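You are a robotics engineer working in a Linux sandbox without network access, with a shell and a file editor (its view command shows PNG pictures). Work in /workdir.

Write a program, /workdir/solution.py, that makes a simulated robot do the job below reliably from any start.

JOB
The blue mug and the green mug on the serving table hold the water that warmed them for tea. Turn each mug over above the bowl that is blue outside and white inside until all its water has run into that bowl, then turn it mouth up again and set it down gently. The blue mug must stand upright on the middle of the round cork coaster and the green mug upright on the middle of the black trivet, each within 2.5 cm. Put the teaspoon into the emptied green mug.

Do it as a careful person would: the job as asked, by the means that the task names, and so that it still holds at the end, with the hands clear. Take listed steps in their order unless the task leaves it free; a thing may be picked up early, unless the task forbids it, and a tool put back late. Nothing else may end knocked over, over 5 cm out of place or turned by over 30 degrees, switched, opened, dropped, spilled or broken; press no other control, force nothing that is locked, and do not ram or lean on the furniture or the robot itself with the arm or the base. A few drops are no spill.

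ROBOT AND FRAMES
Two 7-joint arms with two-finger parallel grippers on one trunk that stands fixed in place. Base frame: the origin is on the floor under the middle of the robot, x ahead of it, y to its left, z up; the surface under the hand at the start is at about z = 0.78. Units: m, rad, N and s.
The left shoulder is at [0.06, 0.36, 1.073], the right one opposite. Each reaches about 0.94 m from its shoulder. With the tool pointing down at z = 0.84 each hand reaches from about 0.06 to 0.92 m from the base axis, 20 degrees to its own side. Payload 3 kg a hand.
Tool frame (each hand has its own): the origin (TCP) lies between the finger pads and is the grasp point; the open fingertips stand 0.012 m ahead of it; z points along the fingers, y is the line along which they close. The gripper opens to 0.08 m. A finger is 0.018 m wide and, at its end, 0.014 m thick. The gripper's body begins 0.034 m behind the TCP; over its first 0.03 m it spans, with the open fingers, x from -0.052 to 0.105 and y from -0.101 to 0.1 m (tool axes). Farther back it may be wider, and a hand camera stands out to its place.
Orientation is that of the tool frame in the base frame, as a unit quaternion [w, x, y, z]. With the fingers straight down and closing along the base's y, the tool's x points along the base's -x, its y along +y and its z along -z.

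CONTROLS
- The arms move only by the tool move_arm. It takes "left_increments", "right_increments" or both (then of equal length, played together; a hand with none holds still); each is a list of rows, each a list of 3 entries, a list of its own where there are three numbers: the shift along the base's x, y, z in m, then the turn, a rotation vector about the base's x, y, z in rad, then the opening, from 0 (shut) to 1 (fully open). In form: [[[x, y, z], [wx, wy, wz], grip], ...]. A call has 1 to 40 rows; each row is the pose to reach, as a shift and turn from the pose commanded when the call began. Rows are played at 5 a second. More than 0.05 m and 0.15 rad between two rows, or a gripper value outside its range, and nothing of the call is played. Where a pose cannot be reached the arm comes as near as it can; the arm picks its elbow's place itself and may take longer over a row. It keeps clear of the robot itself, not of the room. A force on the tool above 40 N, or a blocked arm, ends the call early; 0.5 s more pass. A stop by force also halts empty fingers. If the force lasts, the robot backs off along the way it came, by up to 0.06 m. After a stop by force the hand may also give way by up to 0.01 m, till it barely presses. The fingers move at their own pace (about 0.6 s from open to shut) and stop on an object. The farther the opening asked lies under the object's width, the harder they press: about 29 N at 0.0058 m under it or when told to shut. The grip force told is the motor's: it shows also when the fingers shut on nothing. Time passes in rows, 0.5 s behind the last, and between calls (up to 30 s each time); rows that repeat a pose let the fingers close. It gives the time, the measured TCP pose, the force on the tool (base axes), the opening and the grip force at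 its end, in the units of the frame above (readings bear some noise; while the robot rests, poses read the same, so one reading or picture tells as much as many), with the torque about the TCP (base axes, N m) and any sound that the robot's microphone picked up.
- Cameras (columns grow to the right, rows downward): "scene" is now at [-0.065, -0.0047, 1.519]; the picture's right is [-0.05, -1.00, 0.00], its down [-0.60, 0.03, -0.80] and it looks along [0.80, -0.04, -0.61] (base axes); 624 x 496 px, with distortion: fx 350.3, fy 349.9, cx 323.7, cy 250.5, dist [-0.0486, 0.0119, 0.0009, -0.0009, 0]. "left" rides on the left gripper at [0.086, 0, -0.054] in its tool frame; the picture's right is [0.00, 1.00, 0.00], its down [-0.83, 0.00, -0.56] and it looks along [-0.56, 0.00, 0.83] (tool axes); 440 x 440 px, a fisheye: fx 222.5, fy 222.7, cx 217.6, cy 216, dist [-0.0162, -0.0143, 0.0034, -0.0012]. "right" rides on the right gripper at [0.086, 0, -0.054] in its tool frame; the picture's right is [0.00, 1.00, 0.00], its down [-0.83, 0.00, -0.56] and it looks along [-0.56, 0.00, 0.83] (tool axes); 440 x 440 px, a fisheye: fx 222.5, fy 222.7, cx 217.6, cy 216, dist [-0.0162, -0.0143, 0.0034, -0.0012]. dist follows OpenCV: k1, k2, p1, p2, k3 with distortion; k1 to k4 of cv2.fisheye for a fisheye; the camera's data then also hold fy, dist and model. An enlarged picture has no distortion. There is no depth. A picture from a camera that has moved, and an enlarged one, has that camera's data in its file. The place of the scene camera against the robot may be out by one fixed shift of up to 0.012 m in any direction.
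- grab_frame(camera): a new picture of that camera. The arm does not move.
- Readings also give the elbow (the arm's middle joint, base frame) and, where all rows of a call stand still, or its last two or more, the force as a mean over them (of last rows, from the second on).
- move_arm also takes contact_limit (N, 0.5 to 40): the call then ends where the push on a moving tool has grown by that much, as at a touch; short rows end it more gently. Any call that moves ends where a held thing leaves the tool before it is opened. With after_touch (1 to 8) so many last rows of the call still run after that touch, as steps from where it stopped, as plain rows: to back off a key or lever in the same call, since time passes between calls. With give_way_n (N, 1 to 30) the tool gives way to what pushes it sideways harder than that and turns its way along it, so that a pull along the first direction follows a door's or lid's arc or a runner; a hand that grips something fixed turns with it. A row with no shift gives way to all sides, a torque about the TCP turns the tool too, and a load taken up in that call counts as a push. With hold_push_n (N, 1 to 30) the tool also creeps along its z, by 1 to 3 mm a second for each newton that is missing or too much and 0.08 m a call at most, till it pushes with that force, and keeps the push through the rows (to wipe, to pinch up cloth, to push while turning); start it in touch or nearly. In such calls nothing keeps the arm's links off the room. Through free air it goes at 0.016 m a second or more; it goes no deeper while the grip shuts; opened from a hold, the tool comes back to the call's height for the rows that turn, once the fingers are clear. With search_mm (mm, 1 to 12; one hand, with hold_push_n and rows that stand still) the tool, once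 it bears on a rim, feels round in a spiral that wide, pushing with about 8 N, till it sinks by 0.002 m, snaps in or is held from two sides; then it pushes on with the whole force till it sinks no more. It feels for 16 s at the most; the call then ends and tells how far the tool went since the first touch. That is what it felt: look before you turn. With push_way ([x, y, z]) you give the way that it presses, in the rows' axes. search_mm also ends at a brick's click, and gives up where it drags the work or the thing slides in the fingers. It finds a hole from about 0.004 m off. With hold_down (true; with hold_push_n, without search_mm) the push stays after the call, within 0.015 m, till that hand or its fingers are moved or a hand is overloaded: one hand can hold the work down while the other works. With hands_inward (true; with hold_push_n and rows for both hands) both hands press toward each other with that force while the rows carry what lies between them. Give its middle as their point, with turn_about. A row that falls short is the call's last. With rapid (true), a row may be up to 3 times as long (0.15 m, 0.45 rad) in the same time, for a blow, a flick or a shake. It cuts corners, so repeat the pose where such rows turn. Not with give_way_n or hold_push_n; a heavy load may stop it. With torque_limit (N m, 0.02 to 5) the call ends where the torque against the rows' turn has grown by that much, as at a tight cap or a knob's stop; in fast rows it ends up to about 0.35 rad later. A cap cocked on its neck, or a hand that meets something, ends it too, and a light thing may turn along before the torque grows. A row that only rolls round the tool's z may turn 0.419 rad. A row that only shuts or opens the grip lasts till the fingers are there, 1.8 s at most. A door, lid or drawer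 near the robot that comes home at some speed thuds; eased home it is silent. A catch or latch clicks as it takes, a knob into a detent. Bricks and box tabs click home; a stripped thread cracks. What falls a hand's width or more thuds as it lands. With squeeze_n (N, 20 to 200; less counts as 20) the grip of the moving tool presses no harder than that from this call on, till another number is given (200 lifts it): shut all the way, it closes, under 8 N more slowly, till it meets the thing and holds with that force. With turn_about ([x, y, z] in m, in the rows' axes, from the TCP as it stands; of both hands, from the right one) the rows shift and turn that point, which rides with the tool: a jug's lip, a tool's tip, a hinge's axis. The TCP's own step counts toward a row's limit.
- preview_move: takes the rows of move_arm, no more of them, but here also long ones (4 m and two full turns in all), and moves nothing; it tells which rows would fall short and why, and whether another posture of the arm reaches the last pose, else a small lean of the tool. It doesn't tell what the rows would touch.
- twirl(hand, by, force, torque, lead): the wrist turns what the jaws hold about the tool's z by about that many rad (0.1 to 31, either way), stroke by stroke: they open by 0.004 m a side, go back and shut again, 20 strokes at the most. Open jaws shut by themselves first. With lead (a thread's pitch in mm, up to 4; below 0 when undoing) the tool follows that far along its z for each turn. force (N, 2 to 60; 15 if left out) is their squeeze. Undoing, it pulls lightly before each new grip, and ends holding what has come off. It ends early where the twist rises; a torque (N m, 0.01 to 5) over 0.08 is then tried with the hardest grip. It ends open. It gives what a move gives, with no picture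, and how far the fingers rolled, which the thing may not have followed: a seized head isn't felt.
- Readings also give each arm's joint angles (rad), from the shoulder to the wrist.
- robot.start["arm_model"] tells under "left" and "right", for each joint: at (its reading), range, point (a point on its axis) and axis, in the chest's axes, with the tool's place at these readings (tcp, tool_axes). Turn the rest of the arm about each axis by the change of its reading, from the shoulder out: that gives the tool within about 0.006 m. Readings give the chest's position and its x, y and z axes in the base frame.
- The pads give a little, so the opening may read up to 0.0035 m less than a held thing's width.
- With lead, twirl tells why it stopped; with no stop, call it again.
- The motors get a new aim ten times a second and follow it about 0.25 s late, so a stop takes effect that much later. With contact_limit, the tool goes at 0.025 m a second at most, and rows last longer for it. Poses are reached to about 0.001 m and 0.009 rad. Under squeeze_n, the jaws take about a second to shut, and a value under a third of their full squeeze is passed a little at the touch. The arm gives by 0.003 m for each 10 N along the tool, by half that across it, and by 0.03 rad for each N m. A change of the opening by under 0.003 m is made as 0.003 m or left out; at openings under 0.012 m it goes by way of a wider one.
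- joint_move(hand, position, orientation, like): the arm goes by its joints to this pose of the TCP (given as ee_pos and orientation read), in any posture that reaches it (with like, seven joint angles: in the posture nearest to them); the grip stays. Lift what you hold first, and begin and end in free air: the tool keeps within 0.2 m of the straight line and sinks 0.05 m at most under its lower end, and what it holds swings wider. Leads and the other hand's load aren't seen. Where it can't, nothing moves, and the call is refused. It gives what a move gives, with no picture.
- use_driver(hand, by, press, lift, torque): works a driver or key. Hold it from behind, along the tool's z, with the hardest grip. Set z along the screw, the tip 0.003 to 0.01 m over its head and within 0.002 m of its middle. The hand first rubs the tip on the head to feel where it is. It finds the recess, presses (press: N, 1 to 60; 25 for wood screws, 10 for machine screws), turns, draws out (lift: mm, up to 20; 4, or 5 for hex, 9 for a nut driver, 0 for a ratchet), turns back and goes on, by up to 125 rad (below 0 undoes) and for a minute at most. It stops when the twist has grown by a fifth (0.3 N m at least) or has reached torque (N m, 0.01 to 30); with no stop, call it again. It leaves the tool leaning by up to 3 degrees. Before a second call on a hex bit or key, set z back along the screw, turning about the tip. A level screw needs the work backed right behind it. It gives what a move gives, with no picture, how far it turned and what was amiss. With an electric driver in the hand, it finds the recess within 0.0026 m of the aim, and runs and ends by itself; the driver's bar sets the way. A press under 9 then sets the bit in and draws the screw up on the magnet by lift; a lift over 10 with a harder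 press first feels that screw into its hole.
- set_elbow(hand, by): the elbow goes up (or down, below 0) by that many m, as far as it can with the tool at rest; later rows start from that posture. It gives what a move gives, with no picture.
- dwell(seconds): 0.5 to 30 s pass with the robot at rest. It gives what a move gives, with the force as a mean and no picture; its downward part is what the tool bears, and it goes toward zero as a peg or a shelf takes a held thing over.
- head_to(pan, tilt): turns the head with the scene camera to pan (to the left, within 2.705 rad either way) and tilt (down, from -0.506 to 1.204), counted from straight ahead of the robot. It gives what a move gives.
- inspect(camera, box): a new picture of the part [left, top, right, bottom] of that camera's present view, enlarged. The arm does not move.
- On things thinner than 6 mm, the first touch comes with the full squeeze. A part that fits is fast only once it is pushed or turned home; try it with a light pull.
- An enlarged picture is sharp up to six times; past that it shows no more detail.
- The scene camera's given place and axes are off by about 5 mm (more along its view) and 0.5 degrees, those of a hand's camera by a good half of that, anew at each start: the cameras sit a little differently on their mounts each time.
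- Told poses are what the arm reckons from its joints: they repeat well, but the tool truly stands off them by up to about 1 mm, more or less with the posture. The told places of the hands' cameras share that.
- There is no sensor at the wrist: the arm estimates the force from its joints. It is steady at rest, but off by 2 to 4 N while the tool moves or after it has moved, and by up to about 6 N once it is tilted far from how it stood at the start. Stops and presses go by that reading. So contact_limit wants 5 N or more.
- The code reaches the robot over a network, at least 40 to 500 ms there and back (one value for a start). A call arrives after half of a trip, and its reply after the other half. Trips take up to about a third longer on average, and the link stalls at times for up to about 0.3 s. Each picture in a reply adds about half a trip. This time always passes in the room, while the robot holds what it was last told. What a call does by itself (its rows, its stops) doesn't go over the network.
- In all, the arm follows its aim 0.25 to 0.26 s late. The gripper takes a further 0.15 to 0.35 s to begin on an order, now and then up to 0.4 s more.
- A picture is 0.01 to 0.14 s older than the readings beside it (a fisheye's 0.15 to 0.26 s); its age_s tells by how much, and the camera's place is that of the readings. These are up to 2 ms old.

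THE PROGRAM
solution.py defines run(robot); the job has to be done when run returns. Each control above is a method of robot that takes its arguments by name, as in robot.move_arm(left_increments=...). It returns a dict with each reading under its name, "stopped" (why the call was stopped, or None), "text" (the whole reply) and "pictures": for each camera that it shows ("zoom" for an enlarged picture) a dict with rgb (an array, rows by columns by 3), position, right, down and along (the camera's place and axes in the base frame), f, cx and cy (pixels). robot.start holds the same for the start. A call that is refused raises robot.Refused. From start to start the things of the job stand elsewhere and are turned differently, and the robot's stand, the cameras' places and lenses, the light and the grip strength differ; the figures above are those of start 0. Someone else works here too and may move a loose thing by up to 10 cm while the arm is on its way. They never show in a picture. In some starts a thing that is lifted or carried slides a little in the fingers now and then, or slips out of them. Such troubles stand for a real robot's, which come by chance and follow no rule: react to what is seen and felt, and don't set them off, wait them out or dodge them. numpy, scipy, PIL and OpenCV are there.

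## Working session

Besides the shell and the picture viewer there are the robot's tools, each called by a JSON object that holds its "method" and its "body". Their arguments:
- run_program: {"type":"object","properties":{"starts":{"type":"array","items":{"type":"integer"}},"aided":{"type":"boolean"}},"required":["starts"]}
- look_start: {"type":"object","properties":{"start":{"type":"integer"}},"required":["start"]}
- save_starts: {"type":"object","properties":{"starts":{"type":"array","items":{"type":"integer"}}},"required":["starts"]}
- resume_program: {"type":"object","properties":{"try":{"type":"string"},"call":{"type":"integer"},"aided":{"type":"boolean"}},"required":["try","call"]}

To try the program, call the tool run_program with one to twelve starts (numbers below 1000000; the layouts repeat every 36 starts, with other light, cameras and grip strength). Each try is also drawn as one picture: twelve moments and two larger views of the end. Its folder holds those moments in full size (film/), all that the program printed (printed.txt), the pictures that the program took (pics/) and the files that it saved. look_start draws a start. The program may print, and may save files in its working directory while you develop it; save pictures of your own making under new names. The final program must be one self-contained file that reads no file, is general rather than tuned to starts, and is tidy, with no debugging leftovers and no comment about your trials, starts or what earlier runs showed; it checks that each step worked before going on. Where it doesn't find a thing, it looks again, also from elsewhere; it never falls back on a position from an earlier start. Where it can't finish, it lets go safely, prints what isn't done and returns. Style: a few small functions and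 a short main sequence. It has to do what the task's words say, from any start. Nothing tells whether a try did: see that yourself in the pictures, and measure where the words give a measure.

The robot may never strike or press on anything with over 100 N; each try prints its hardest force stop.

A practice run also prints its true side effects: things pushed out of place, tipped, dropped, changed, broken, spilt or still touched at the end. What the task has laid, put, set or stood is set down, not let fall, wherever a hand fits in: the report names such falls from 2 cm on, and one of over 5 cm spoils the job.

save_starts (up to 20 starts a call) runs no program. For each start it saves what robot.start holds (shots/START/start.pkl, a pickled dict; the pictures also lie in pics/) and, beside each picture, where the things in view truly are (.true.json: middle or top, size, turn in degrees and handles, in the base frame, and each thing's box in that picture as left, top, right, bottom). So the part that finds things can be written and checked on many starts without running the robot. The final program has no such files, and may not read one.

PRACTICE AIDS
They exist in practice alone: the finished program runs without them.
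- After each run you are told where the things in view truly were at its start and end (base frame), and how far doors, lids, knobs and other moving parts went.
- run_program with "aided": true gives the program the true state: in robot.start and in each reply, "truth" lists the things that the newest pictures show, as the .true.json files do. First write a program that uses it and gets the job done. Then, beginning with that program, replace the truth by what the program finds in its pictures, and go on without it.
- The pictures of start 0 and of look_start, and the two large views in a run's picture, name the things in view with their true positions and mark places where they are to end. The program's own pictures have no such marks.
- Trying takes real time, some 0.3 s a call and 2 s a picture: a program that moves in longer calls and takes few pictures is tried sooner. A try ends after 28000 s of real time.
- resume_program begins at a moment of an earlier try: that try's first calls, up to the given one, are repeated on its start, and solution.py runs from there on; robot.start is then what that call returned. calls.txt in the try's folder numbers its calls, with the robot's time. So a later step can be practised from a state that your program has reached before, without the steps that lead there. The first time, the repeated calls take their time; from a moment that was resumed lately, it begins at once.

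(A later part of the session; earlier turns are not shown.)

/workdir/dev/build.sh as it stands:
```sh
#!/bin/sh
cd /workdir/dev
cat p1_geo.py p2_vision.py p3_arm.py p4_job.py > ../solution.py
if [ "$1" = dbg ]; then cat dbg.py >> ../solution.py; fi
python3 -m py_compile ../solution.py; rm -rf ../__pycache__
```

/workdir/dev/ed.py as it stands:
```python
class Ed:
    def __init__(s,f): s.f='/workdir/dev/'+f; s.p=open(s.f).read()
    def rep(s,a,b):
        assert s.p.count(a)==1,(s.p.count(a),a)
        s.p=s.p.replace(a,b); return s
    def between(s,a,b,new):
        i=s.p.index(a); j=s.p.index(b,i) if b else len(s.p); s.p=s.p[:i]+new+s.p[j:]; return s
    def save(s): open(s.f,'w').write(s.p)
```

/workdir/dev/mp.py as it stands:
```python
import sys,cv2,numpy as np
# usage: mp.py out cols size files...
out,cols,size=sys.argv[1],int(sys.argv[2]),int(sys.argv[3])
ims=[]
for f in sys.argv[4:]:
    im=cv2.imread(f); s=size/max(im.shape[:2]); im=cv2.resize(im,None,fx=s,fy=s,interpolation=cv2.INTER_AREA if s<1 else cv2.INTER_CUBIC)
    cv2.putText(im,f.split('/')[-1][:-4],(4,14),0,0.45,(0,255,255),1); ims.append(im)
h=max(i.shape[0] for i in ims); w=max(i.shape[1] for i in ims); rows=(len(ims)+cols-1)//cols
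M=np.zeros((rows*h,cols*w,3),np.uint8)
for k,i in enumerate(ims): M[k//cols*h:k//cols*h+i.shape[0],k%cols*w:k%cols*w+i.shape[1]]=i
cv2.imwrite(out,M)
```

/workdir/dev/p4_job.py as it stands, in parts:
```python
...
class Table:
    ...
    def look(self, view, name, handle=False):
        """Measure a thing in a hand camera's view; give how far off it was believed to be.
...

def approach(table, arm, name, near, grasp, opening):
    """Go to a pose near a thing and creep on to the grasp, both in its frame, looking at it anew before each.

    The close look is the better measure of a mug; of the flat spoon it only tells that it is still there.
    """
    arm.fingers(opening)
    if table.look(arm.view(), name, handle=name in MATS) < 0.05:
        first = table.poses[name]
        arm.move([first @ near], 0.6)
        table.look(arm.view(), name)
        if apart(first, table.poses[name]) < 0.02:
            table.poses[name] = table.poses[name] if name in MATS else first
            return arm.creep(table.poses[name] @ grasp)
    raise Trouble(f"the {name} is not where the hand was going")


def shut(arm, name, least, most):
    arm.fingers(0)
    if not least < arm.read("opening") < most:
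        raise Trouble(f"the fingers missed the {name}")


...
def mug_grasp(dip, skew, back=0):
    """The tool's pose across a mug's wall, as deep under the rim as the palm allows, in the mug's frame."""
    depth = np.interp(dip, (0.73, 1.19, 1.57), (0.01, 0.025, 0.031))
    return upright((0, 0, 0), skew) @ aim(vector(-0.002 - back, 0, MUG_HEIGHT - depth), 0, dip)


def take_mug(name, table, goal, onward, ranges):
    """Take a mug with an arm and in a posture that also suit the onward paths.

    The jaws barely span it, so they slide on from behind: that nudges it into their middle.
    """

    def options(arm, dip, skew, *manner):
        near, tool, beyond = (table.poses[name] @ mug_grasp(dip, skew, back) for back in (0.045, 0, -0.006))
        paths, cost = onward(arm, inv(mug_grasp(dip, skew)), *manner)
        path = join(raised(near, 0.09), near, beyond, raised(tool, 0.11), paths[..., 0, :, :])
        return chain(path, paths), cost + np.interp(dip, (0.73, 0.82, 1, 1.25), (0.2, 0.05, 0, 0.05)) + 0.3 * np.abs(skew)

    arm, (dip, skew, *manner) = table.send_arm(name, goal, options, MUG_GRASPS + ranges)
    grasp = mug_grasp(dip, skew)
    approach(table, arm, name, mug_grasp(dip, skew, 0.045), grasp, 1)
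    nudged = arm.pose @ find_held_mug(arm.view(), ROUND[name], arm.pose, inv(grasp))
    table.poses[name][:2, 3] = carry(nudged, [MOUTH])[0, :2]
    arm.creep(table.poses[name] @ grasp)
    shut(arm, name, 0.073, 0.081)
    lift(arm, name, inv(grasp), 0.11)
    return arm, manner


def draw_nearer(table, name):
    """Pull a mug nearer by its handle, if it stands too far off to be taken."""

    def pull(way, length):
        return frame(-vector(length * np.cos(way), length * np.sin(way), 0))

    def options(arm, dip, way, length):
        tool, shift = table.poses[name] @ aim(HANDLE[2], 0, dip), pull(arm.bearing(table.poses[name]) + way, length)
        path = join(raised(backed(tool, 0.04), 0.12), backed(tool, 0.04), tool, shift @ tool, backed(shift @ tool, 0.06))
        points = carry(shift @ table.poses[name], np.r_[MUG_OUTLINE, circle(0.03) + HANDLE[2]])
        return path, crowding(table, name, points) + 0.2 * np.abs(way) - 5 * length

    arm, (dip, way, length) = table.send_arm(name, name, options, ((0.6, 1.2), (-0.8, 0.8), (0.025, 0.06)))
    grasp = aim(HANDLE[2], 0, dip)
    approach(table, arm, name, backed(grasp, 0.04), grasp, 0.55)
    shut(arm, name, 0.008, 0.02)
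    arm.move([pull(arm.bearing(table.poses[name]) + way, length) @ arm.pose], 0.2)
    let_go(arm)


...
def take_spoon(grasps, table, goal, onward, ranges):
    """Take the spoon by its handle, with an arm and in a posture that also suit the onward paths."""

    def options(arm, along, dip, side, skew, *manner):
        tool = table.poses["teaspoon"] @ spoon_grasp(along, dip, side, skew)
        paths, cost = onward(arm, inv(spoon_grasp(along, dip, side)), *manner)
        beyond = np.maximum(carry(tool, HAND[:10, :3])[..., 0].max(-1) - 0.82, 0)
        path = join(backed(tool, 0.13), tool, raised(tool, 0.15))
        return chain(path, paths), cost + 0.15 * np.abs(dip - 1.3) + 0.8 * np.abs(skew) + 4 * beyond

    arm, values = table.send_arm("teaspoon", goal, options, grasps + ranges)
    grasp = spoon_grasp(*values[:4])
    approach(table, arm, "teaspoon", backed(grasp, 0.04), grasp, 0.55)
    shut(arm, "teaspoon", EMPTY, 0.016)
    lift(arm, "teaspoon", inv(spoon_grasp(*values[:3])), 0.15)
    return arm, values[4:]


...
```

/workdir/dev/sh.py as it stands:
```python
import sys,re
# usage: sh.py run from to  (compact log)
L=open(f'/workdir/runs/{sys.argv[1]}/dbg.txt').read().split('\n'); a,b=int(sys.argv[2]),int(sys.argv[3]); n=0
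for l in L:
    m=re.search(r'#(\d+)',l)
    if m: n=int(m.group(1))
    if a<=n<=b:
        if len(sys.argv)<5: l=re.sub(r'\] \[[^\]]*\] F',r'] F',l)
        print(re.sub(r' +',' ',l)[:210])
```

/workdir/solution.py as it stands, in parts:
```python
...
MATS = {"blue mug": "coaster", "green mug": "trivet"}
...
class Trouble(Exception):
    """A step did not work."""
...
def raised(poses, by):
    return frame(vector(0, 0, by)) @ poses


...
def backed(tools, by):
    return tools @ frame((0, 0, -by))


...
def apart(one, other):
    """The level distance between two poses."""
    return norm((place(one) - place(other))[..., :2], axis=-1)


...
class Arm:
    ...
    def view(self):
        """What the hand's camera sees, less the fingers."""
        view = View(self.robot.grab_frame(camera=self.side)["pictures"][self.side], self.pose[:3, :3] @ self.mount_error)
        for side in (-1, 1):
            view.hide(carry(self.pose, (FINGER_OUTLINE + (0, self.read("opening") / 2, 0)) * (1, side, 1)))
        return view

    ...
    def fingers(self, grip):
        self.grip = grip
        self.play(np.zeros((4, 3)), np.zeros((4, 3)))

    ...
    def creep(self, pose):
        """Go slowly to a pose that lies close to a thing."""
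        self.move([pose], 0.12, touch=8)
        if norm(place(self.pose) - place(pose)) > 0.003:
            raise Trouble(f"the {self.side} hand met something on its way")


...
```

{"method": "run_program", "body": {"starts": [127,128,129,130,133,134,135,136,138,139,140,141], "aided": true}}

```text
start 127: the program ran to its end; ended at 378 s after 158 calls; force stops 0; side effects: none; picture: runs/048_start127/film.png
truly, at the start (base frame, m): mug middle [0.778, 0.323, 0.827], turned 180.0 degrees; slop bowl middle [0.859, 0.167, 0.814], turned -85.0 degrees; coaster top [0.674, 0.196, 0.786], turned 10.0 degrees; mug middle [0.729, -0.206, 0.827], turned 180.0 degrees; trivet top [0.732, -0.394, 0.798], turned -3.0 degrees; teaspoon middle [0.642, 0.04, 0.787], turned -52.0 degrees; coaster middle [0.674, 0.196, 0.783], turned 10.0 degrees
truly, at the end (base frame, m): mug middle [0.663, 0.198, 0.833], turned -180.0 degrees; slop bowl middle [0.859, 0.167, 0.814], turned -85.0 degrees; coaster top [0.674, 0.196, 0.786], turned 10.0 degrees; mug middle [0.718, -0.391, 0.845], turned -179.0 degrees; trivet top [0.732, -0.394, 0.798], turned -3.0 degrees; teaspoon middle [0.749, -0.38, 0.867], turned -141.0 degrees; trivet middle [0.732, -0.394, 0.789], turned -3.0 degrees; sponge middle [0.925, -0.65, 0.796]
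truly, parts that move: left serving table drawer slides from 0 (shut) to 340 (open) mm: 0 at the start, 0 to 0 on the way, 0 at the end; kettle switch turns from 0 (shut) to 14 (open) degrees: 0 at the start, 0 to 0 on the way, 0 at the end; kettle lid turns from 0 (shut) to 82 (open) degrees: -0 at the start, -0 to -0 on the way, -0 at the end; middle serving table drawer slides from 0 (shut) to 340 (open) mm: 0 at the start, 0 to 0 on the way, 0 at the end; dial turns from 0 (shut) to 355 (open) degrees: 0 at the start, 0 to 0 on the way, 0 at the end
Done.

start 128: the program ran to its end; ended at 344 s after 147 calls; force stops 0; side effects: none; picture: runs/048_start128/film.png
truly, at the start (base frame, m): mug middle [0.844, 0.461, 0.827], turned 180.0 degrees; slop bowl middle [0.882, 0.054, 0.814], turned 159.0 degrees; coaster top [0.722, 0.318, 0.786], turned 126.0 degrees; mug middle [0.729, -0.093, 0.827], turned 180.0 degrees; trivet top [0.712, -0.27, 0.798], turned 68.0 degrees; teaspoon middle [0.671, -0.014, 0.787], turned -176.0 degrees; trivet middle [0.712, -0.27, 0.789], turned 68.0 degrees
truly, at the end (base frame, m): mug middle [0.706, 0.317, 0.833], turned -179.0 degrees; slop bowl middle [0.882, 0.054, 0.814], turned 159.0 degrees; coaster top [0.722, 0.318, 0.786], turned 126.0 degrees; mug middle [0.697, -0.269, 0.845], turned -180.0 degrees; trivet top [0.712, -0.27, 0.798], turned 68.0 degrees; teaspoon middle [0.73, -0.254, 0.869], turned -134.0 degrees; coaster middle [0.722, 0.318, 0.783], turned 126.0 degrees; sponge middle [0.925, -0.6, 0.796]
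truly, parts that move: kettle switch turns from 0 (shut) to 14 (open) degrees: 0 at the start, 0 to 0 on the way, 0 at the end; kettle lid turns from 0 (shut) to 82 (open) degrees: -0 at the start, -0 to -0 on the way, -0 at the end; left serving table drawer slides from 0 (shut) to 340 (open) mm: 0 at the start, 0 to 0 on the way, 0 at the end; middle serving table drawer slides from 0 (shut) to 340 (open) mm: 0 at the start, 0 to 0 on the way, 0 at the end
Trying to empty the blue mug and stand it on the coaster: the blue mug has slipped out of the fingers.
Done.

start 129: the program ran to its end; ended at 510 s after 182 calls; force stops 0; side effects: none; picture: runs/048_start129/film.png
truly, at the start (base frame, m): mug middle [0.858, 0.319, 0.827], turned 180.0 degrees; slop bowl middle [0.916, 0.084, 0.814], turned 173.0 degrees; coaster top [0.678, 0.356, 0.786], turned 135.0 degrees; mug middle [0.734, -0.144, 0.827], turned 180.0 degrees; trivet top [0.692, -0.36, 0.798], turned -11.0 degrees; teaspoon middle [0.777, 0.129, 0.787], turned 98.0 degrees; coaster middle [0.678, 0.356, 0.783], turned 135.0 degrees; trivet middle [0.692, -0.36, 0.789], turned -11.0 degrees
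truly, at the end (base frame, m): mug middle [0.664, 0.358, 0.833], turned 180.0 degrees; slop bowl middle [0.916, 0.084, 0.814], turned 173.0 degrees; coaster top [0.678, 0.356, 0.786], turned 135.0 degrees; mug middle [0.676, -0.359, 0.845], turned 180.0 degrees; trivet top [0.692, -0.36, 0.798], turned -11.0 degrees; teaspoon middle [0.691, -0.342, 0.866], turned -76.0 degrees; trivet middle [0.692, -0.36, 0.789], turned -11.0 degrees; coaster middle [0.678, 0.356, 0.783], turned 135.0 degrees; sponge middle [0.925, -0.65, 0.796]
truly, parts that move: kettle switch turns from 0 (shut) to 14 (open) degrees: 0 at the start, 0 to 0 on the way, 0 at the end; left serving table drawer slides from 0 (shut) to 340 (open) mm: 0 at the start, 0 to 0 on the way, 0 at the end; kettle lid turns from 0 (shut) to 82 (open) degrees: -0 at the start, -0 to -0 on the way, -0 at the end; middle serving table drawer slides from 0 (shut) to 340 (open) mm: 0 at the start, 0 to 0 on the way, 0 at the end
Done.

start 130: the program ran to its end; ended at 337 s after 131 calls; force stops 0; side effects: none; picture: runs/048_start130/film.png
truly, at the start (base frame, m): mug middle [0.882, 0.412, 0.827], turned 180.0 degrees; slop bowl middle [0.88, -0.044, 0.814], turned 110.0 degrees; coaster top [0.851, 0.194, 0.786], turned 8.0 degrees; mug middle [0.648, -0.204, 0.827], turned 180.0 degrees; trivet top [0.688, -0.46, 0.798], turned -12.0 degrees; teaspoon middle [0.662, 0.059, 0.787], turned 101.0 degrees; trivet middle [0.688, -0.46, 0.789], turned -12.0 degrees; coaster middle [0.851, 0.194, 0.783], turned 8.0 degrees
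truly, at the end (base frame, m): mug middle [0.838, 0.197, 0.833], turned -180.0 degrees; slop bowl middle [0.88, -0.044, 0.814], turned 110.0 degrees; coaster top [0.851, 0.194, 0.786], turned 8.0 degrees; mug middle [0.676, -0.459, 0.845], turned 180.0 degrees; trivet top [0.688, -0.46, 0.798], turned -12.0 degrees; teaspoon middle [0.685, -0.48, 0.87], turned 66.0 degrees; trivet middle [0.688, -0.46, 0.789], turned -12.0 degrees; sponge middle [0.925, -0.7, 0.796]
truly, parts that move: kettle switch turns from 0 (shut) to 14 (open) degrees: 0 at the start, 0 to 0 on the way, 0 at the end; kettle lid turns from 0 (shut) to 82 (open) degrees: -0 at the start, -0 to -0 on the way, -0 at the end; left serving table drawer slides from 0 (shut) to 340 (open) mm: 0 at the start, 0 to 0 on the way, 0 at the end; middle serving table drawer slides from 0 (shut) to 340 (open) mm: 0 at the start, 0 to 0 on the way, 0 at the end; dial turns from 0 (shut) to 355 (open) degrees: 0 at the start, 0 to 0 on the way, 0 at the end
Done.

start 133: the program ran to its end; ended at 395 s after 152 calls; force stops 0; side effects: none; picture: runs/048_start133/film.png
truly, at the start (base frame, m): mug middle [0.846, 0.476, 0.827], turned 180.0 degrees; slop bowl middle [0.88, 0.156, 0.814], turned -161.0 degrees; coaster top [0.662, 0.325, 0.786], turned 107.0 degrees; mug middle [0.764, -0.036, 0.827], turned 180.0 degrees; trivet top [0.701, -0.265, 0.798], turned 107.0 degrees; teaspoon middle [0.667, 0.124, 0.787], turned -63.0 degrees; coaster middle [0.662, 0.325, 0.783], turned 107.0 degrees; trivet middle [0.701, -0.265, 0.789], turned 107.0 degrees
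truly, at the end (base frame, m): mug middle [0.646, 0.325, 0.833], turned 180.0 degrees; slop bowl middle [0.88, 0.156, 0.814], turned -161.0 degrees; coaster top [0.662, 0.325, 0.786], turned 107.0 degrees; mug middle [0.686, -0.263, 0.845], turned -180.0 degrees; trivet top [0.701, -0.265, 0.798], turned 107.0 degrees; teaspoon middle [0.701, -0.247, 0.867], turned -70.0 degrees; coaster middle [0.662, 0.325, 0.783], turned 107.0 degrees; sponge middle [0.925, -0.6, 0.796]
truly, parts that move: kettle switch turns from 0 (shut) to 14 (open) degrees: 0 at the start, 0 to 0 on the way, 0 at the end; kettle lid turns from 0 (shut) to 82 (open) degrees: -0 at the start, -0 to -0 on the way, -0 at the end; left serving table drawer slides from 0 (shut) to 340 (open) mm: 0 at the start, 0 to 0 on the way, 0 at the end; middle serving table drawer slides from 0 (shut) to 340 (open) mm: 0 at the start, 0 to 0 on the way, 0 at the end
Done.

start 134: the program ran to its end; ended at 417 s after 170 calls; force stops 0; side effects: none; picture: runs/048_start134/film.png
truly, at the start (base frame, m): mug middle [0.877, 0.305, 0.827], turned 180.0 degrees; slop bowl middle [0.955, 0.091, 0.814], turned 131.0 degrees; coaster top [0.701, 0.282, 0.786], turned -161.0 degrees; mug middle [0.777, 0.053, 0.827], turned 180.0 degrees; trivet top [0.773, -0.29, 0.798], turned -105.0 degrees; teaspoon middle [0.682, 0.039, 0.787], turned 96.0 degrees; coaster middle [0.701, 0.282, 0.783], turned -161.0 degrees
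truly, at the end (base frame, m): mug middle [0.689, 0.286, 0.833], turned 180.0 degrees; slop bowl middle [0.955, 0.091, 0.814], turned 131.0 degrees; coaster top [0.701, 0.282, 0.786], turned -161.0 degrees; mug middle [0.759, -0.289, 0.845], turned 180.0 degrees; trivet top [0.773, -0.29, 0.798], turned -105.0 degrees; teaspoon middle [0.79, -0.311, 0.871], turned 125.0 degrees; coaster middle [0.701, 0.282, 0.783], turned -161.0 degrees
truly, parts that move: kettle switch turns from 0 (shut) to 14 (open) degrees: 0 at the start, 0 to 0 on the way, 0 at the end; left serving table drawer slides from 0 (shut) to 340 (open) mm: 0 at the start, 0 to 0 on the way, 0 at the end; kettle lid turns from 0 (shut) to 82 (open) degrees: -0 at the start, -0 to -0 on the way, -0 at the end; middle serving table drawer slides from 0 (shut) to 340 (open) mm: 0 at the start, 0 to 0 on the way, 0 at the end
Trying to empty the green mug and stand it on the trivet: the right arm falls short.
Done.

start 135: the program ran to its end; ended at 448 s after 153 calls; force stops 0; side effects: none; picture: runs/048_start135/film.png
truly, at the start (base frame, m): mug middle [0.797, 0.447, 0.827], turned 180.0 degrees; slop bowl middle [0.824, 0.217, 0.814], turned -167.0 degrees; coaster top [0.65, 0.251, 0.786], turned -111.0 degrees; mug middle [0.676, -0.237, 0.827], turned 180.0 degrees; trivet top [0.722, -0.43, 0.798], turned -177.0 degrees; teaspoon middle [0.67, -0.01, 0.787], turned -90.0 degrees; coaster middle [0.65, 0.251, 0.783], turned -111.0 degrees
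truly, at the end (base frame, m): mug middle [0.634, 0.25, 0.833], turned -180.0 degrees; slop bowl middle [0.824, 0.217, 0.814], turned -167.0 degrees; coaster top [0.65, 0.251, 0.786], turned -111.0 degrees; mug middle [0.707, -0.428, 0.845], turned -180.0 degrees; trivet top [0.722, -0.43, 0.798], turned -177.0 degrees; teaspoon middle [0.74, -0.416, 0.867], turned -140.0 degrees; trivet middle [0.722, -0.43, 0.789], turned -177.0 degrees; sponge middle [0.925, -0.65, 0.796]
truly, parts that move: kettle switch turns from 0 (shut) to 14 (open) degrees: 0 at the start, 0 to 0 on the way, 0 at the end; left serving table drawer slides from 0 (shut) to 340 (open) mm: 0 at the start, 0 to 0 on the way, 0 at the end; kettle lid turns from 0 (shut) to 82 (open) degrees: -0 at the start, -0 to -0 on the way, -0 at the end; middle serving table drawer slides from 0 (shut) to 340 (open) mm: 0 at the start, 0 to 0 on the way, 0 at the end; dial turns from 0 (shut) to 355 (open) degrees: 0 at the start, 0 to 0 on the way, 0 at the end
Done.

start 136: the program ran to its end; ended at 310 s after 135 calls; force stops 0; side effects: none; picture: runs/048_start136/film.png
truly, at the start (base frame, m): mug middle [0.848, 0.218, 0.827], turned 180.0 degrees; slop bowl middle [0.864, 0.03, 0.814], turned -122.0 degrees; coaster top [0.657, 0.28, 0.786], turned 42.0 degrees; mug middle [0.651, -0.147, 0.827], turned 180.0 degrees; trivet top [0.681, -0.358, 0.798], turned 77.0 degrees; teaspoon middle [0.654, -0.022, 0.787], turned 94.0 degrees; coaster middle [0.657, 0.28, 0.783], turned 42.0 degrees
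truly, at the end (base frame, m): mug middle [0.638, 0.276, 0.833], turned -160.0 degrees; slop bowl middle [0.864, 0.03, 0.814], turned -122.0 degrees; coaster top [0.657, 0.28, 0.786], turned 42.0 degrees; mug middle [0.669, -0.356, 0.845], turned 179.0 degrees; trivet top [0.681, -0.358, 0.798], turned 77.0 degrees; teaspoon middle [0.684, -0.374, 0.867], turned 79.0 degrees; trivet middle [0.681, -0.358, 0.789], turned 77.0 degrees; sponge middle [0.925, -0.65, 0.796]; coaster middle [0.657, 0.28, 0.783], turned 42.0 degrees
truly, parts that move: left serving table drawer slides from 0 (shut) to 340 (open) mm: 0 at the start, 0 to 0 on the way, 0 at the end; kettle switch turns from 0 (shut) to 14 (open) degrees: 0 at the start, 0 to 0 on the way, 0 at the end; kettle lid turns from 0 (shut) to 82 (open) degrees: -0 at the start, -0 to -0 on the way, -0 at the end; middle serving table drawer slides from 0 (shut) to 340 (open) mm: 0 at the start, 0 to 0 on the way, 0 at the end
Done.

start 138: the program ran to its end; ended at 313 s after 132 calls; force stops 0; side effects: none; picture: runs/048_start138/film.png
truly, at the start (base frame, m): mug middle [0.835, 0.352, 0.827], turned 180.0 degrees; slop bowl middle [0.853, 0.012, 0.814], turned -63.0 degrees; coaster top [0.796, 0.193, 0.786], turned -81.0 degrees; mug middle [0.785, -0.215, 0.827], turned 180.0 degrees; trivet top [0.733, -0.492, 0.798], turned -97.0 degrees; teaspoon middle [0.67, -0.06, 0.787], turned -90.0 degrees
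truly, at the end (base frame, m): mug middle [0.781, 0.194, 0.833], turned -179.0 degrees; slop bowl middle [0.853, 0.012, 0.814], turned -63.0 degrees; coaster top [0.796, 0.193, 0.786], turned -81.0 degrees; mug middle [0.718, -0.49, 0.845], turned -179.0 degrees; trivet top [0.733, -0.492, 0.798], turned -97.0 degrees; teaspoon middle [0.753, -0.501, 0.868], turned 142.0 degrees; trivet middle [0.733, -0.492, 0.789], turned -97.0 degrees; sponge middle [0.925, -0.7, 0.796]
truly, parts that move: kettle switch turns from 0 (shut) to 14 (open) degrees: 0 at the start, 0 to 0 on the way, 0 at the end; kettle lid turns from 0 (shut) to 82 (open) degrees: -0 at the start, -0 to -0 on the way, -0 at the end; left serving table drawer slides from 0 (shut) to 340 (open) mm: 0 at the start, 0 to 0 on the way, 0 at the end; middle serving table drawer slides from 0 (shut) to 340 (open) mm: 0 at the start, 0 to 0 on the way, 0 at the end
Done.

start 139: the program ran to its end; ended at 323 s after 133 calls; force stops 0; side effects: none; picture: runs/048_start139/film.png
truly, at the start (base frame, m): mug middle [0.925, 0.459, 0.827], turned 180.0 degrees; slop bowl middle [0.846, 0.079, 0.814], turned 7.0 degrees; coaster top [0.821, 0.3, 0.786], turned 72.0 degrees; mug middle [0.74, -0.133, 0.827], turned 180.0 degrees; trivet top [0.7, -0.371, 0.798], turned -72.0 degrees; teaspoon middle [0.643, -0.006, 0.787], turned 49.0 degrees; trivet middle [0.7, -0.371, 0.789], turned -72.0 degrees
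truly, at the end (base frame, m): mug middle [0.807, 0.301, 0.833], turned 178.0 degrees; slop bowl middle [0.846, 0.079, 0.814], turned 7.0 degrees; coaster top [0.821, 0.3, 0.786], turned 72.0 degrees; mug middle [0.685, -0.363, 0.845], turned 156.0 degrees; teaspoon middle [0.695, -0.354, 0.867], turned -74.0 degrees; trivet middle [0.7, -0.371, 0.789], turned -72.0 degrees; sponge middle [0.925, -0.6, 0.796]
truly, parts that move: kettle switch turns from 0 (shut) to 14 (open) degrees: 0 at the start, 0 to 0 on the way, 0 at the end; kettle lid turns from 0 (shut) to 82 (open) degrees: -0 at the start, -0 to -0 on the way, -0 at the end; left serving table drawer slides from 0 (shut) to 340 (open) mm: 0 at the start, 0 to 0 on the way, 0 at the end; middle serving table drawer slides from 0 (shut) to 340 (open) mm: 0 at the start, 0 to 0 on the way, 0 at the end
Done.

start 140: the program ran to its end; ended at 481 s after 160 calls; force stops 0; side effects: none; picture: runs/048_start140/film.png
truly, at the start (base frame, m): mug middle [0.872, 0.487, 0.827], turned 180.0 degrees; slop bowl middle [0.923, -0.006, 0.814], turned 7.0 degrees; coaster top [0.659, 0.414, 0.786], turned -177.0 degrees; mug middle [0.695, 0.022, 0.827], turned 180.0 degrees; trivet top [0.704, -0.185, 0.798], turned -21.0 degrees; teaspoon middle [0.648, 0.173, 0.787], turned -139.0 degrees; trivet middle [0.704, -0.185, 0.789], turned -21.0 degrees
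truly, at the end (base frame, m): mug middle [0.647, 0.415, 0.833], turned 180.0 degrees; slop bowl middle [0.923, -0.006, 0.814], turned 7.0 degrees; coaster top [0.659, 0.414, 0.786], turned -177.0 degrees; mug middle [0.691, -0.185, 0.845], turned -180.0 degrees; trivet top [0.704, -0.185, 0.798], turned -21.0 degrees; teaspoon middle [0.719, -0.212, 0.873], turned 123.0 degrees; coaster middle [0.659, 0.414, 0.783], turned -177.0 degrees; sponge middle [0.925, -0.6, 0.796]
truly, parts that move: kettle switch turns from 0 (shut) to 14 (open) degrees: 0 at the start, 0 to 0 on the way, 0 at the end; kettle lid turns from 0 (shut) to 82 (open) degrees: -0 at the start, -0 to -0 on the way, -0 at the end; left serving table drawer slides from 0 (shut) to 340 (open) mm: 0 at the start, 0 to 0 on the way, 0 at the end; middle serving table drawer slides from 0 (shut) to 340 (open) mm: 0 at the start, 0 to 0 on the way, 0 at the end
Done.

start 141: the program ran to its end; ended at 440 s after 154 calls; force stops 0; side effects: none; picture: runs/048_start141/film.png
truly, at the start (base frame, m): mug middle [0.777, 0.474, 0.827], turned 180.0 degrees; slop bowl middle [0.836, 0.079, 0.814], turned -128.0 degrees; coaster top [0.882, 0.323, 0.786], turned 7.0 degrees; mug middle [0.732, -0.092, 0.827], turned 180.0 degrees; trivet top [0.721, -0.39, 0.798], turned -10.0 degrees; teaspoon middle [0.686, 0.126, 0.787], turned -76.0 degrees; coaster middle [0.882, 0.323, 0.783], turned 7.0 degrees
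truly, at the end (base frame, m): mug middle [0.866, 0.325, 0.833], turned -180.0 degrees; slop bowl middle [0.836, 0.079, 0.814], turned -128.0 degrees; coaster top [0.882, 0.323, 0.786], turned 7.0 degrees; mug middle [0.706, -0.385, 0.845], turned 156.0 degrees; teaspoon middle [0.721, -0.374, 0.867], turned -80.0 degrees; trivet middle [0.721, -0.39, 0.789], turned -10.0 degrees; sponge middle [0.925, -0.6, 0.796]
truly, parts that move: kettle switch turns from 0 (shut) to 14 (open) degrees: 0 at the start, 0 to 0 on the way, 0 at the end; left serving table drawer slides from 0 (shut) to 340 (open) mm: 0 at the start, 0 to 0 on the way, 0 at the end; kettle lid turns from 0 (shut) to 82 (open) degrees: -0 at the start, -0 to -0 on the way, -0 at the end; middle serving table drawer slides from 0 (shut) to 340 (open) mm: 0 at the start, 0 to 0 on the way, 0 at the end
Done.
```

```bash
cd /workdir; n=$(grep -B1 "falls short" runs/048_start134/dbg.txt | head -1 | grep -o "#[0-9]*" | tr -d '#'); echo $n; python3 dev/sh.py 048_start134 $((n-16)) $((n+12)) j | cut -c1-170; python3 dev/sh.py 048_start140 142 152 | cut -c1-150; ls runs/048_start140/film runs/048_start140/pics | tail -32 | tr '\n' ' '
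```

```text
104
 #88 held green mug tcp [-2.346 0.576 80.343] dip 48.2 tilt 0 h -0 err [ 0.1 -1.1 0.7] yaw -178.0 tilt 1 z [0.818, 0.915]
 #89 237s move_ l 6 [0.793 0.053 0.872] [ 0.08 0.89 0.42 1.46 -1.47 0.53 -1.59] F [-1.7 -3.8 -2.7] op 0.078 41.8 
 #90 240s move_ l 15 [0.793 0.053 0.862] [ 0.09 0.91 0.41 1.45 -1.48 0.52 -1.57] F [ 0.4 -3.3 -3.6] op 0.078 42.0 STOP stopped in row 9 (left hand): the force on the tool
 #91 241s move_ l 4 [0.793 0.053 0.862] [ 0.09 0.91 0.41 1.45 -1.48 0.52 -1.57] F [ 0.2 -3.2 -0.2] op 0.0799 0.1 
 #92 243s move_ l 8 [0.753 0.049 0.906] [ 0.07 0.73 0.43 1.64 -1.46 0.53 -1.52] F [-0.8 -2.4 0.5] op 0.0799 0.1 
 #93 246s move_ l 9 [0.7 0.049 1.08 ] [-0.06 0.33 0.6 1.85 -1.07 0.61 -1.82] F [-1.4 -3.7 -0.2] op 0.0799 0.1 
 #94 249s joint l 0 [0.6 0.6 1.08] [-1.79 0.41 1.17 2.11 -1.98 -0.29 -1.84] F [-0.6 -6. -1. ] op 0.0799 0.1 
 #99 find coaster 0.33 [0.704 0.285 0.78 ] h 0 err [ 3.2 3.3 -3. ] yaw -161.0 tilt 0 z [0.78, 0.786]
 #99 find trivet 0.67 [ 0.776 -0.289 0.78 ] h 0 
 #99 find trivet 0.88 [ 0.776 -0.289 0.78 ] h 0 
 #99 find bowl 0.86 [0.957 0.093 0.78 ] h 0 err [ 1.8 1.8 -34. ] yaw 131.0 tilt 0 z [0.78, 0.848]
 #99 find bowl 0.84 [0.957 0.093 0.78 ] h 0 err [ 2.1 1.7 -34. ] yaw 131.0 tilt 0 z [0.78, 0.848]
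 #99 find blue mug 0.94 [0.711 0.29 0.786] h 0 err [ 3.3 4.4 -47. ] yaw 180.0 tilt 0 z [0.786, 0.881]
 #99 find blue mug 0.55 [0.712 0.291 0.786] h 0 err [ 3.7 4.7 -47. ] yaw 180.0 tilt 0 z [0.786, 0.881]
 #99 find green mug 0.98 [0.798 0.057 0.78 ] h 0 err [ 3.3 3. -47. ] yaw -177.0 tilt 0 z [0.78, 0.875]
 #99 find green mug 0.98 [0.798 0.057 0.78 ] h 0 err [ 3.5 3. -47. ] yaw -177.0 tilt 0 z [0.78, 0.875]
 #99 find green mug 0.38 [ 0.5 -0.511 0.78 ] h 0 err [-295.3 -564.6 -47. ] yaw -177.0 tilt 0 z [0.78, 0.875]
 #99 find teaspoon 0.39 [0.688 0.058 0.78 ] h 92 err [ 6. 19. -7.] yaw 96.0 tilt 0 z [0.78, 0.794]
 #99 find teaspoon 0.79 [0.688 0.044 0.78 ] h 92 err [ 6. 5. -7.] yaw 96.0 tilt 0 z [0.78, 0.794]
 #99 find teaspoon 0.41 [ 0.908 -0.154 0.78 ] h 88 err [ 226. -193. -7.] yaw 96.0 tilt 0 z [0.78, 0.794]
SURVEY unseen ['coaster'] ['blue mug 12', 'green mug 347']
 plan room 0.35 cost 0.02 [-0.018 0.944 0.002 0.002]
 #100 270s joint r 0 [0.7 0.057 1.08 ] [-0.23 0.85 1.24 1.53 -1.43 1.11 -1.84] F [ 1.9 -1.1 -1.4] op 0.0799 0.1 
 #101 272s move_ r 7 [0.751 0.057 0.948] [-0.1 1.07 1.05 1.38 -1.59 0.98 -1.8 ] F [ 1.3 -0.9 0.1] op 0.0799 0.0 
 #102 274s move_ r 4 [0.751 0.057 0.948] [-0.1 1.07 1.05 1.38 -1.59 0.98 -1.8 ] F [ 1.5 -0.7 0.2] op 0.0799 0.0 
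 #103 find green mug 0.84 [0.795 0.053 0.78 ] h 0 err [ -0.3 -0.6 -47. ] yaw -177.0 tilt 0 z [0.78, 0.875]
 look green mug off 5.1 heading 2.8
 #104 276s move_ r 8 [0.748 0.053 0.88 ] [-0.12 1.15 0.97 1.42 -1.72 0.81 -1.71] F [-2.8 -4.6 34.2] op 0.0797 0.0 
PRINT Trying to empty the green mug and stand it on the trivet: the right arm falls short.
 #105 277s move_ r 4 [0.748 0.053 0.879] [-0.12 1.15 0.97 1.42 -1.73 0.8 -1.71] F [-2.7 -4.5 34.3] op 0.0797 0.1 
 #106 280s move_ r 8 [0.711 0.046 0.905] [-0.18 1.03 1.02 1.58 -1.68 0.89 -1.69] F [ 2.2 -0.9 -2. ] op 0.0799 0.1 
 #107 282s move_ r 8 [0.701 0.046 1.08 ] [-0.28 0.83 1.24 1.58 -1.41 1.05 -1.89] F [ 0.7 -1.5 -1.8] op 0.0799 0.0 
 #108 285s joint r 0 [ 0.6 -0.601 1.08 ] [-1.81 0.42 1.19 2.1 -2.03 -0.28 -1.8 ] F [ 3. 0.6 -1.9] op 0.0799 0.0 
 #113 find coaster 0.34 [0.737 0.025 0.78 ] h 0 err [ 36.1 -257.3 -3. ] yaw -161.0 tilt 0 z [0.78, 0.786]
 #113 find trivet 0.67 [ 0.776 -0.289 0.78 ] h 0 
 #113 find trivet 0.88 [ 0.776 -0.289 0.78 ] h 0 
 #113 find bowl 0.86 [0.957 0.093 0.78 ] h 0 err [ 1.9 1.8 -34. ] yaw 131.0 tilt 0 z [0.78, 0.848]
 #113 find bowl 0.84 [0.957 0.093 0.78 ] h 0 err [ 2.1 1.7 -34. ] yaw 131.0 tilt 0 z [0.78, 0.848]
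 #113 find blue mug 0.94 [0.711 0.29 0.786] h 0 err [ 3.4 4.4 -47. ] yaw 180.0 tilt 0 z [0.786, 0.881]
 #113 find blue mug 0.55 [0.712 0.291 0.786] h 0 err [ 3.7 4.7 -47. ] yaw 180.0 tilt 0 z [0.786, 0.881]
 #113 find green mug 0.98 [0.798 0.113 0.78 ] h 0 err [ 3. 3.8 -47. ] yaw -180.0 tilt 0 z [0.78, 0.875]
 #113 find green mug 0.98 [0.798 0.113 0.78 ] h 0 err [ 3. 3.8 -47. ] yaw -180.0 tilt 0 z [0.78, 0.875]
 #113 find green mug 0.39 [ 0.5 -0.511 0.78 ] h 0 err [-295.3 -619.6 -47. ] yaw -180.0 tilt 0 z [0.78, 0.875]
 #113 find teaspoon 0.39 [0.688 0.058 0.78 ] h 92 err [ 6. 19. -7.] yaw 96.0 tilt 0 z [0.78, 0.794]
 #113 find teaspoon 0.79 [0.688 0.044 0.78 ] h 92 err [ 6. 5. -7.] yaw 96.0 tilt 0 z [0.78, 0.794]
 #113 find teaspoon 0.41 [ 0.91 -0.146 0.78 ] h -84 err [ 228. -185. -7.] yaw 96.0 tilt 0 z [0.78, 0.794]
SURVEY unseen ['coaster'] ['blue mug 12', 'green mug 402']
 plan room 0.26 cost 0.07 [-0.005 0.821 0.041 0.035]
 #114 305s joint r 0 [0.7 0.108 1.08 ] [-0.13 0.91 1.22 1.48 -1.61 1.06 -1.8 ] F [ 4.9 -0.2 0.6] op 0.0799 0.0 
 #115 307s move_ r 7 [0.751 0.109 0.951] [-0. 1.13 1.04 1.3 -1.74 0.93 -1.79] F [-0.2 -0.5 -0.1] op 0.0799 0.0 
 #116 309s move_ r 4 [0.751 0.109 0.952] [-0. 1.13 1.04 1.3 -1.75 0.93 -1.79] F [ 0.1 -0.2 -0.2] op 0.0799 0.1 
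 #142 436s move_ r 4 [ 0.668 -0.036 0.794] F [-2.4 0.1 -0.9] op 0.0064 40.1 
 #143 440s move_ r 15 [ 0.667 -0.036 0.944] F [-1.7 -0.2 -0.4] op 0.0064 40.0 
 plan room 0.32 cost 0.08 [ 0.281 -1.285 -0.088]
 #144 444s joint r 0 [ 0.668 -0.036 0.944] F [-0.7 0. -1.1] op 0.0064 40.3 
 #145 449s move_ r 21 [ 0.581 -0.198 1.012] F [0. 1.2 0.6] op 0.0064 40.0 
 #146 held teaspoon tcp [-31.58 -0. 14.325] dip 99.5 tilt 0 h -73 err [ 0.7 -0.3 -0.1] yaw -76.0 tilt 14 z [0.994, 1.016]
 #146 find green mug 0.94 [ 0.709 -0.185 0.798] h 0 err [ -0.7 0.3 -47. ] yaw -180.0 tilt 0 z [0.798, 0.893]
 look green mug off 2.7 heading 0.1
 #147 454s move_ r 16 [ 0.718 -0.212 1.033] F [-4.5 -1.5 -8.9] op 0.0064 40.6 
 #148 460s move_ r 23 [ 0.717 -0.212 0.912] F [-5.1 -1.3 -7.6] op 0.0064 40.1 
 #149 463s move_ r 4 [ 0.717 -0.212 0.912] F [-4.8 -1.3 -7.4] op 0.0202 0.0 
 #150 465s move_ r 8 [ 0.734 -0.27 0.916] F [-6.6 0.2 -7.6] op 0.0202 0.0 
 #151 468s move_ r 8 [ 0.7 -0.27 1.081] F [-4.7 -0.8 -7.7] op 0.0202 0.0 
 #152 474s joint r 0 [ 0.6 -0.601 1.08 ] F [-2.2 0.7 0.5] op 0.0202 0.1 
 changed 0.063
146_left.json 146_left.png 155_scene.json 155_scene.png 156_zoom.json 156_zoom.png 157_zoom.json 157_zoom.png 158_zoom.json 158_zoom.png 160_scene.json 160_scene.png 161_zoom.json 161_zoom.png 165_right.json 165_right.png 168_right.json 168_right.png 174_right.json 174_right.png 183_scene.json 183_scene.png 184_zoom.json 184_zoom.png 186_scene.json 186_scene.png 187_zoom.json 187_zoom.png 188_zoom.json 188_zoom.png 189_zoom.json 189_zoom.png 
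```

```bash
cd /workdir; python3 dev/mp.py dev/m0.png 3 440 runs/048_start140/pics/184_zoom.png runs/048_start140/pics/189_zoom.png runs/048_start140/pics/188_zoom.png $(ls runs/048_start134/pics/*zoom.png | tail -4 | head -3); ls runs/048_start140/film
```

```text
00_0s.png
01_31s.png
02_73s.png
03_100s.png
04_121s.png
05_155s.png
06_196s.png
07_254s.png
08_288s.png
09_379s.png
10_429s.png
11_481s.png
```

View /workdir/dev/m0.png

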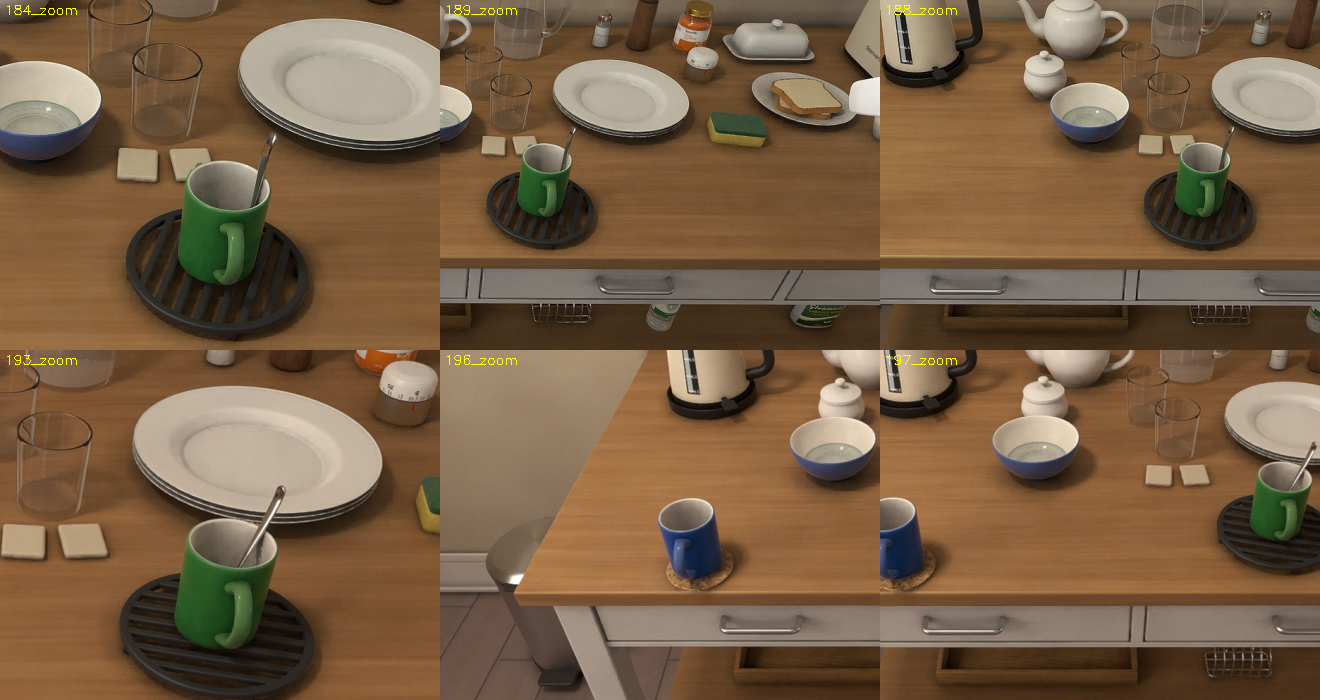

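```bash
cd /workdir/dev; cat > /tmp/e.py <<'EOF'
from ed import Ed
e = Ed('p4_job.py')
e.between('def approach(', 'def shut(', '''def approach(table, arm, name, opening, *stations):
    """Creep through poses given in a thing's frame, and see before each that the thing is still there.

    A closer look measures a mug better, but not the flat spoon.
    """
    arm.fingers(opening)
    moved = table.look(arm.view(), name, handle=name in MATS) > 0.05
    for station in stations:
        if moved:
            raise Trouble(f"the {name} is not where the hand was going")
        before = table.poses[name]
        arm.creep(before @ station)
        if station is not stations[-1]:
            table.look(arm.view(), name)
            moved = apart(before, table.poses[name]) > 0.02
            table.poses[name] = table.poses[name] if name in MATS else before


''')
e.rep('''    grasp = mug_grasp(dip, skew)
    approach(table, arm, name, mug_grasp(dip, skew, 0.045), grasp, 1)
''', '''    near, grasp = mug_grasp(dip, skew, 0.045), mug_grasp(dip, skew)
    approach(table, arm, name, 1, raised(near, 0.04), near, grasp)
''')
e.rep('approach(table, arm, name, backed(grasp, 0.04), grasp, 0.55)', 'approach(table, arm, name, 0.55, raised(backed(grasp, 0.04), 0.04), backed(grasp, 0.04), grasp)')
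e.rep('approach(table, arm, "teaspoon", backed(grasp, 0.04), grasp, 0.55)', 'approach(table, arm, "teaspoon", 0.55, backed(grasp, 0.04), grasp)')
e.save()
EOF
PYTHONPATH=. python3 /tmp/e.py; sh build.sh dbg; awk 'length>120{print FILENAME": "FNR": "length}' p?_*.py | grep -v old; python3 -m pyflakes ../solution.py 2>&1 | head
```

```text
p2_vision.py: 26: 122
p2_vision.py: 101: 123
p2_vision.py: 128: 122
p2_vision.py: 165: 122
p3_arm.py: 148: 121
p3_arm.py: 183: 123
p4_job.py: 190: 121
p4_job.py: 260: 122
p4_job.py: 281: 121
python3.13: No module named pyflakes
```

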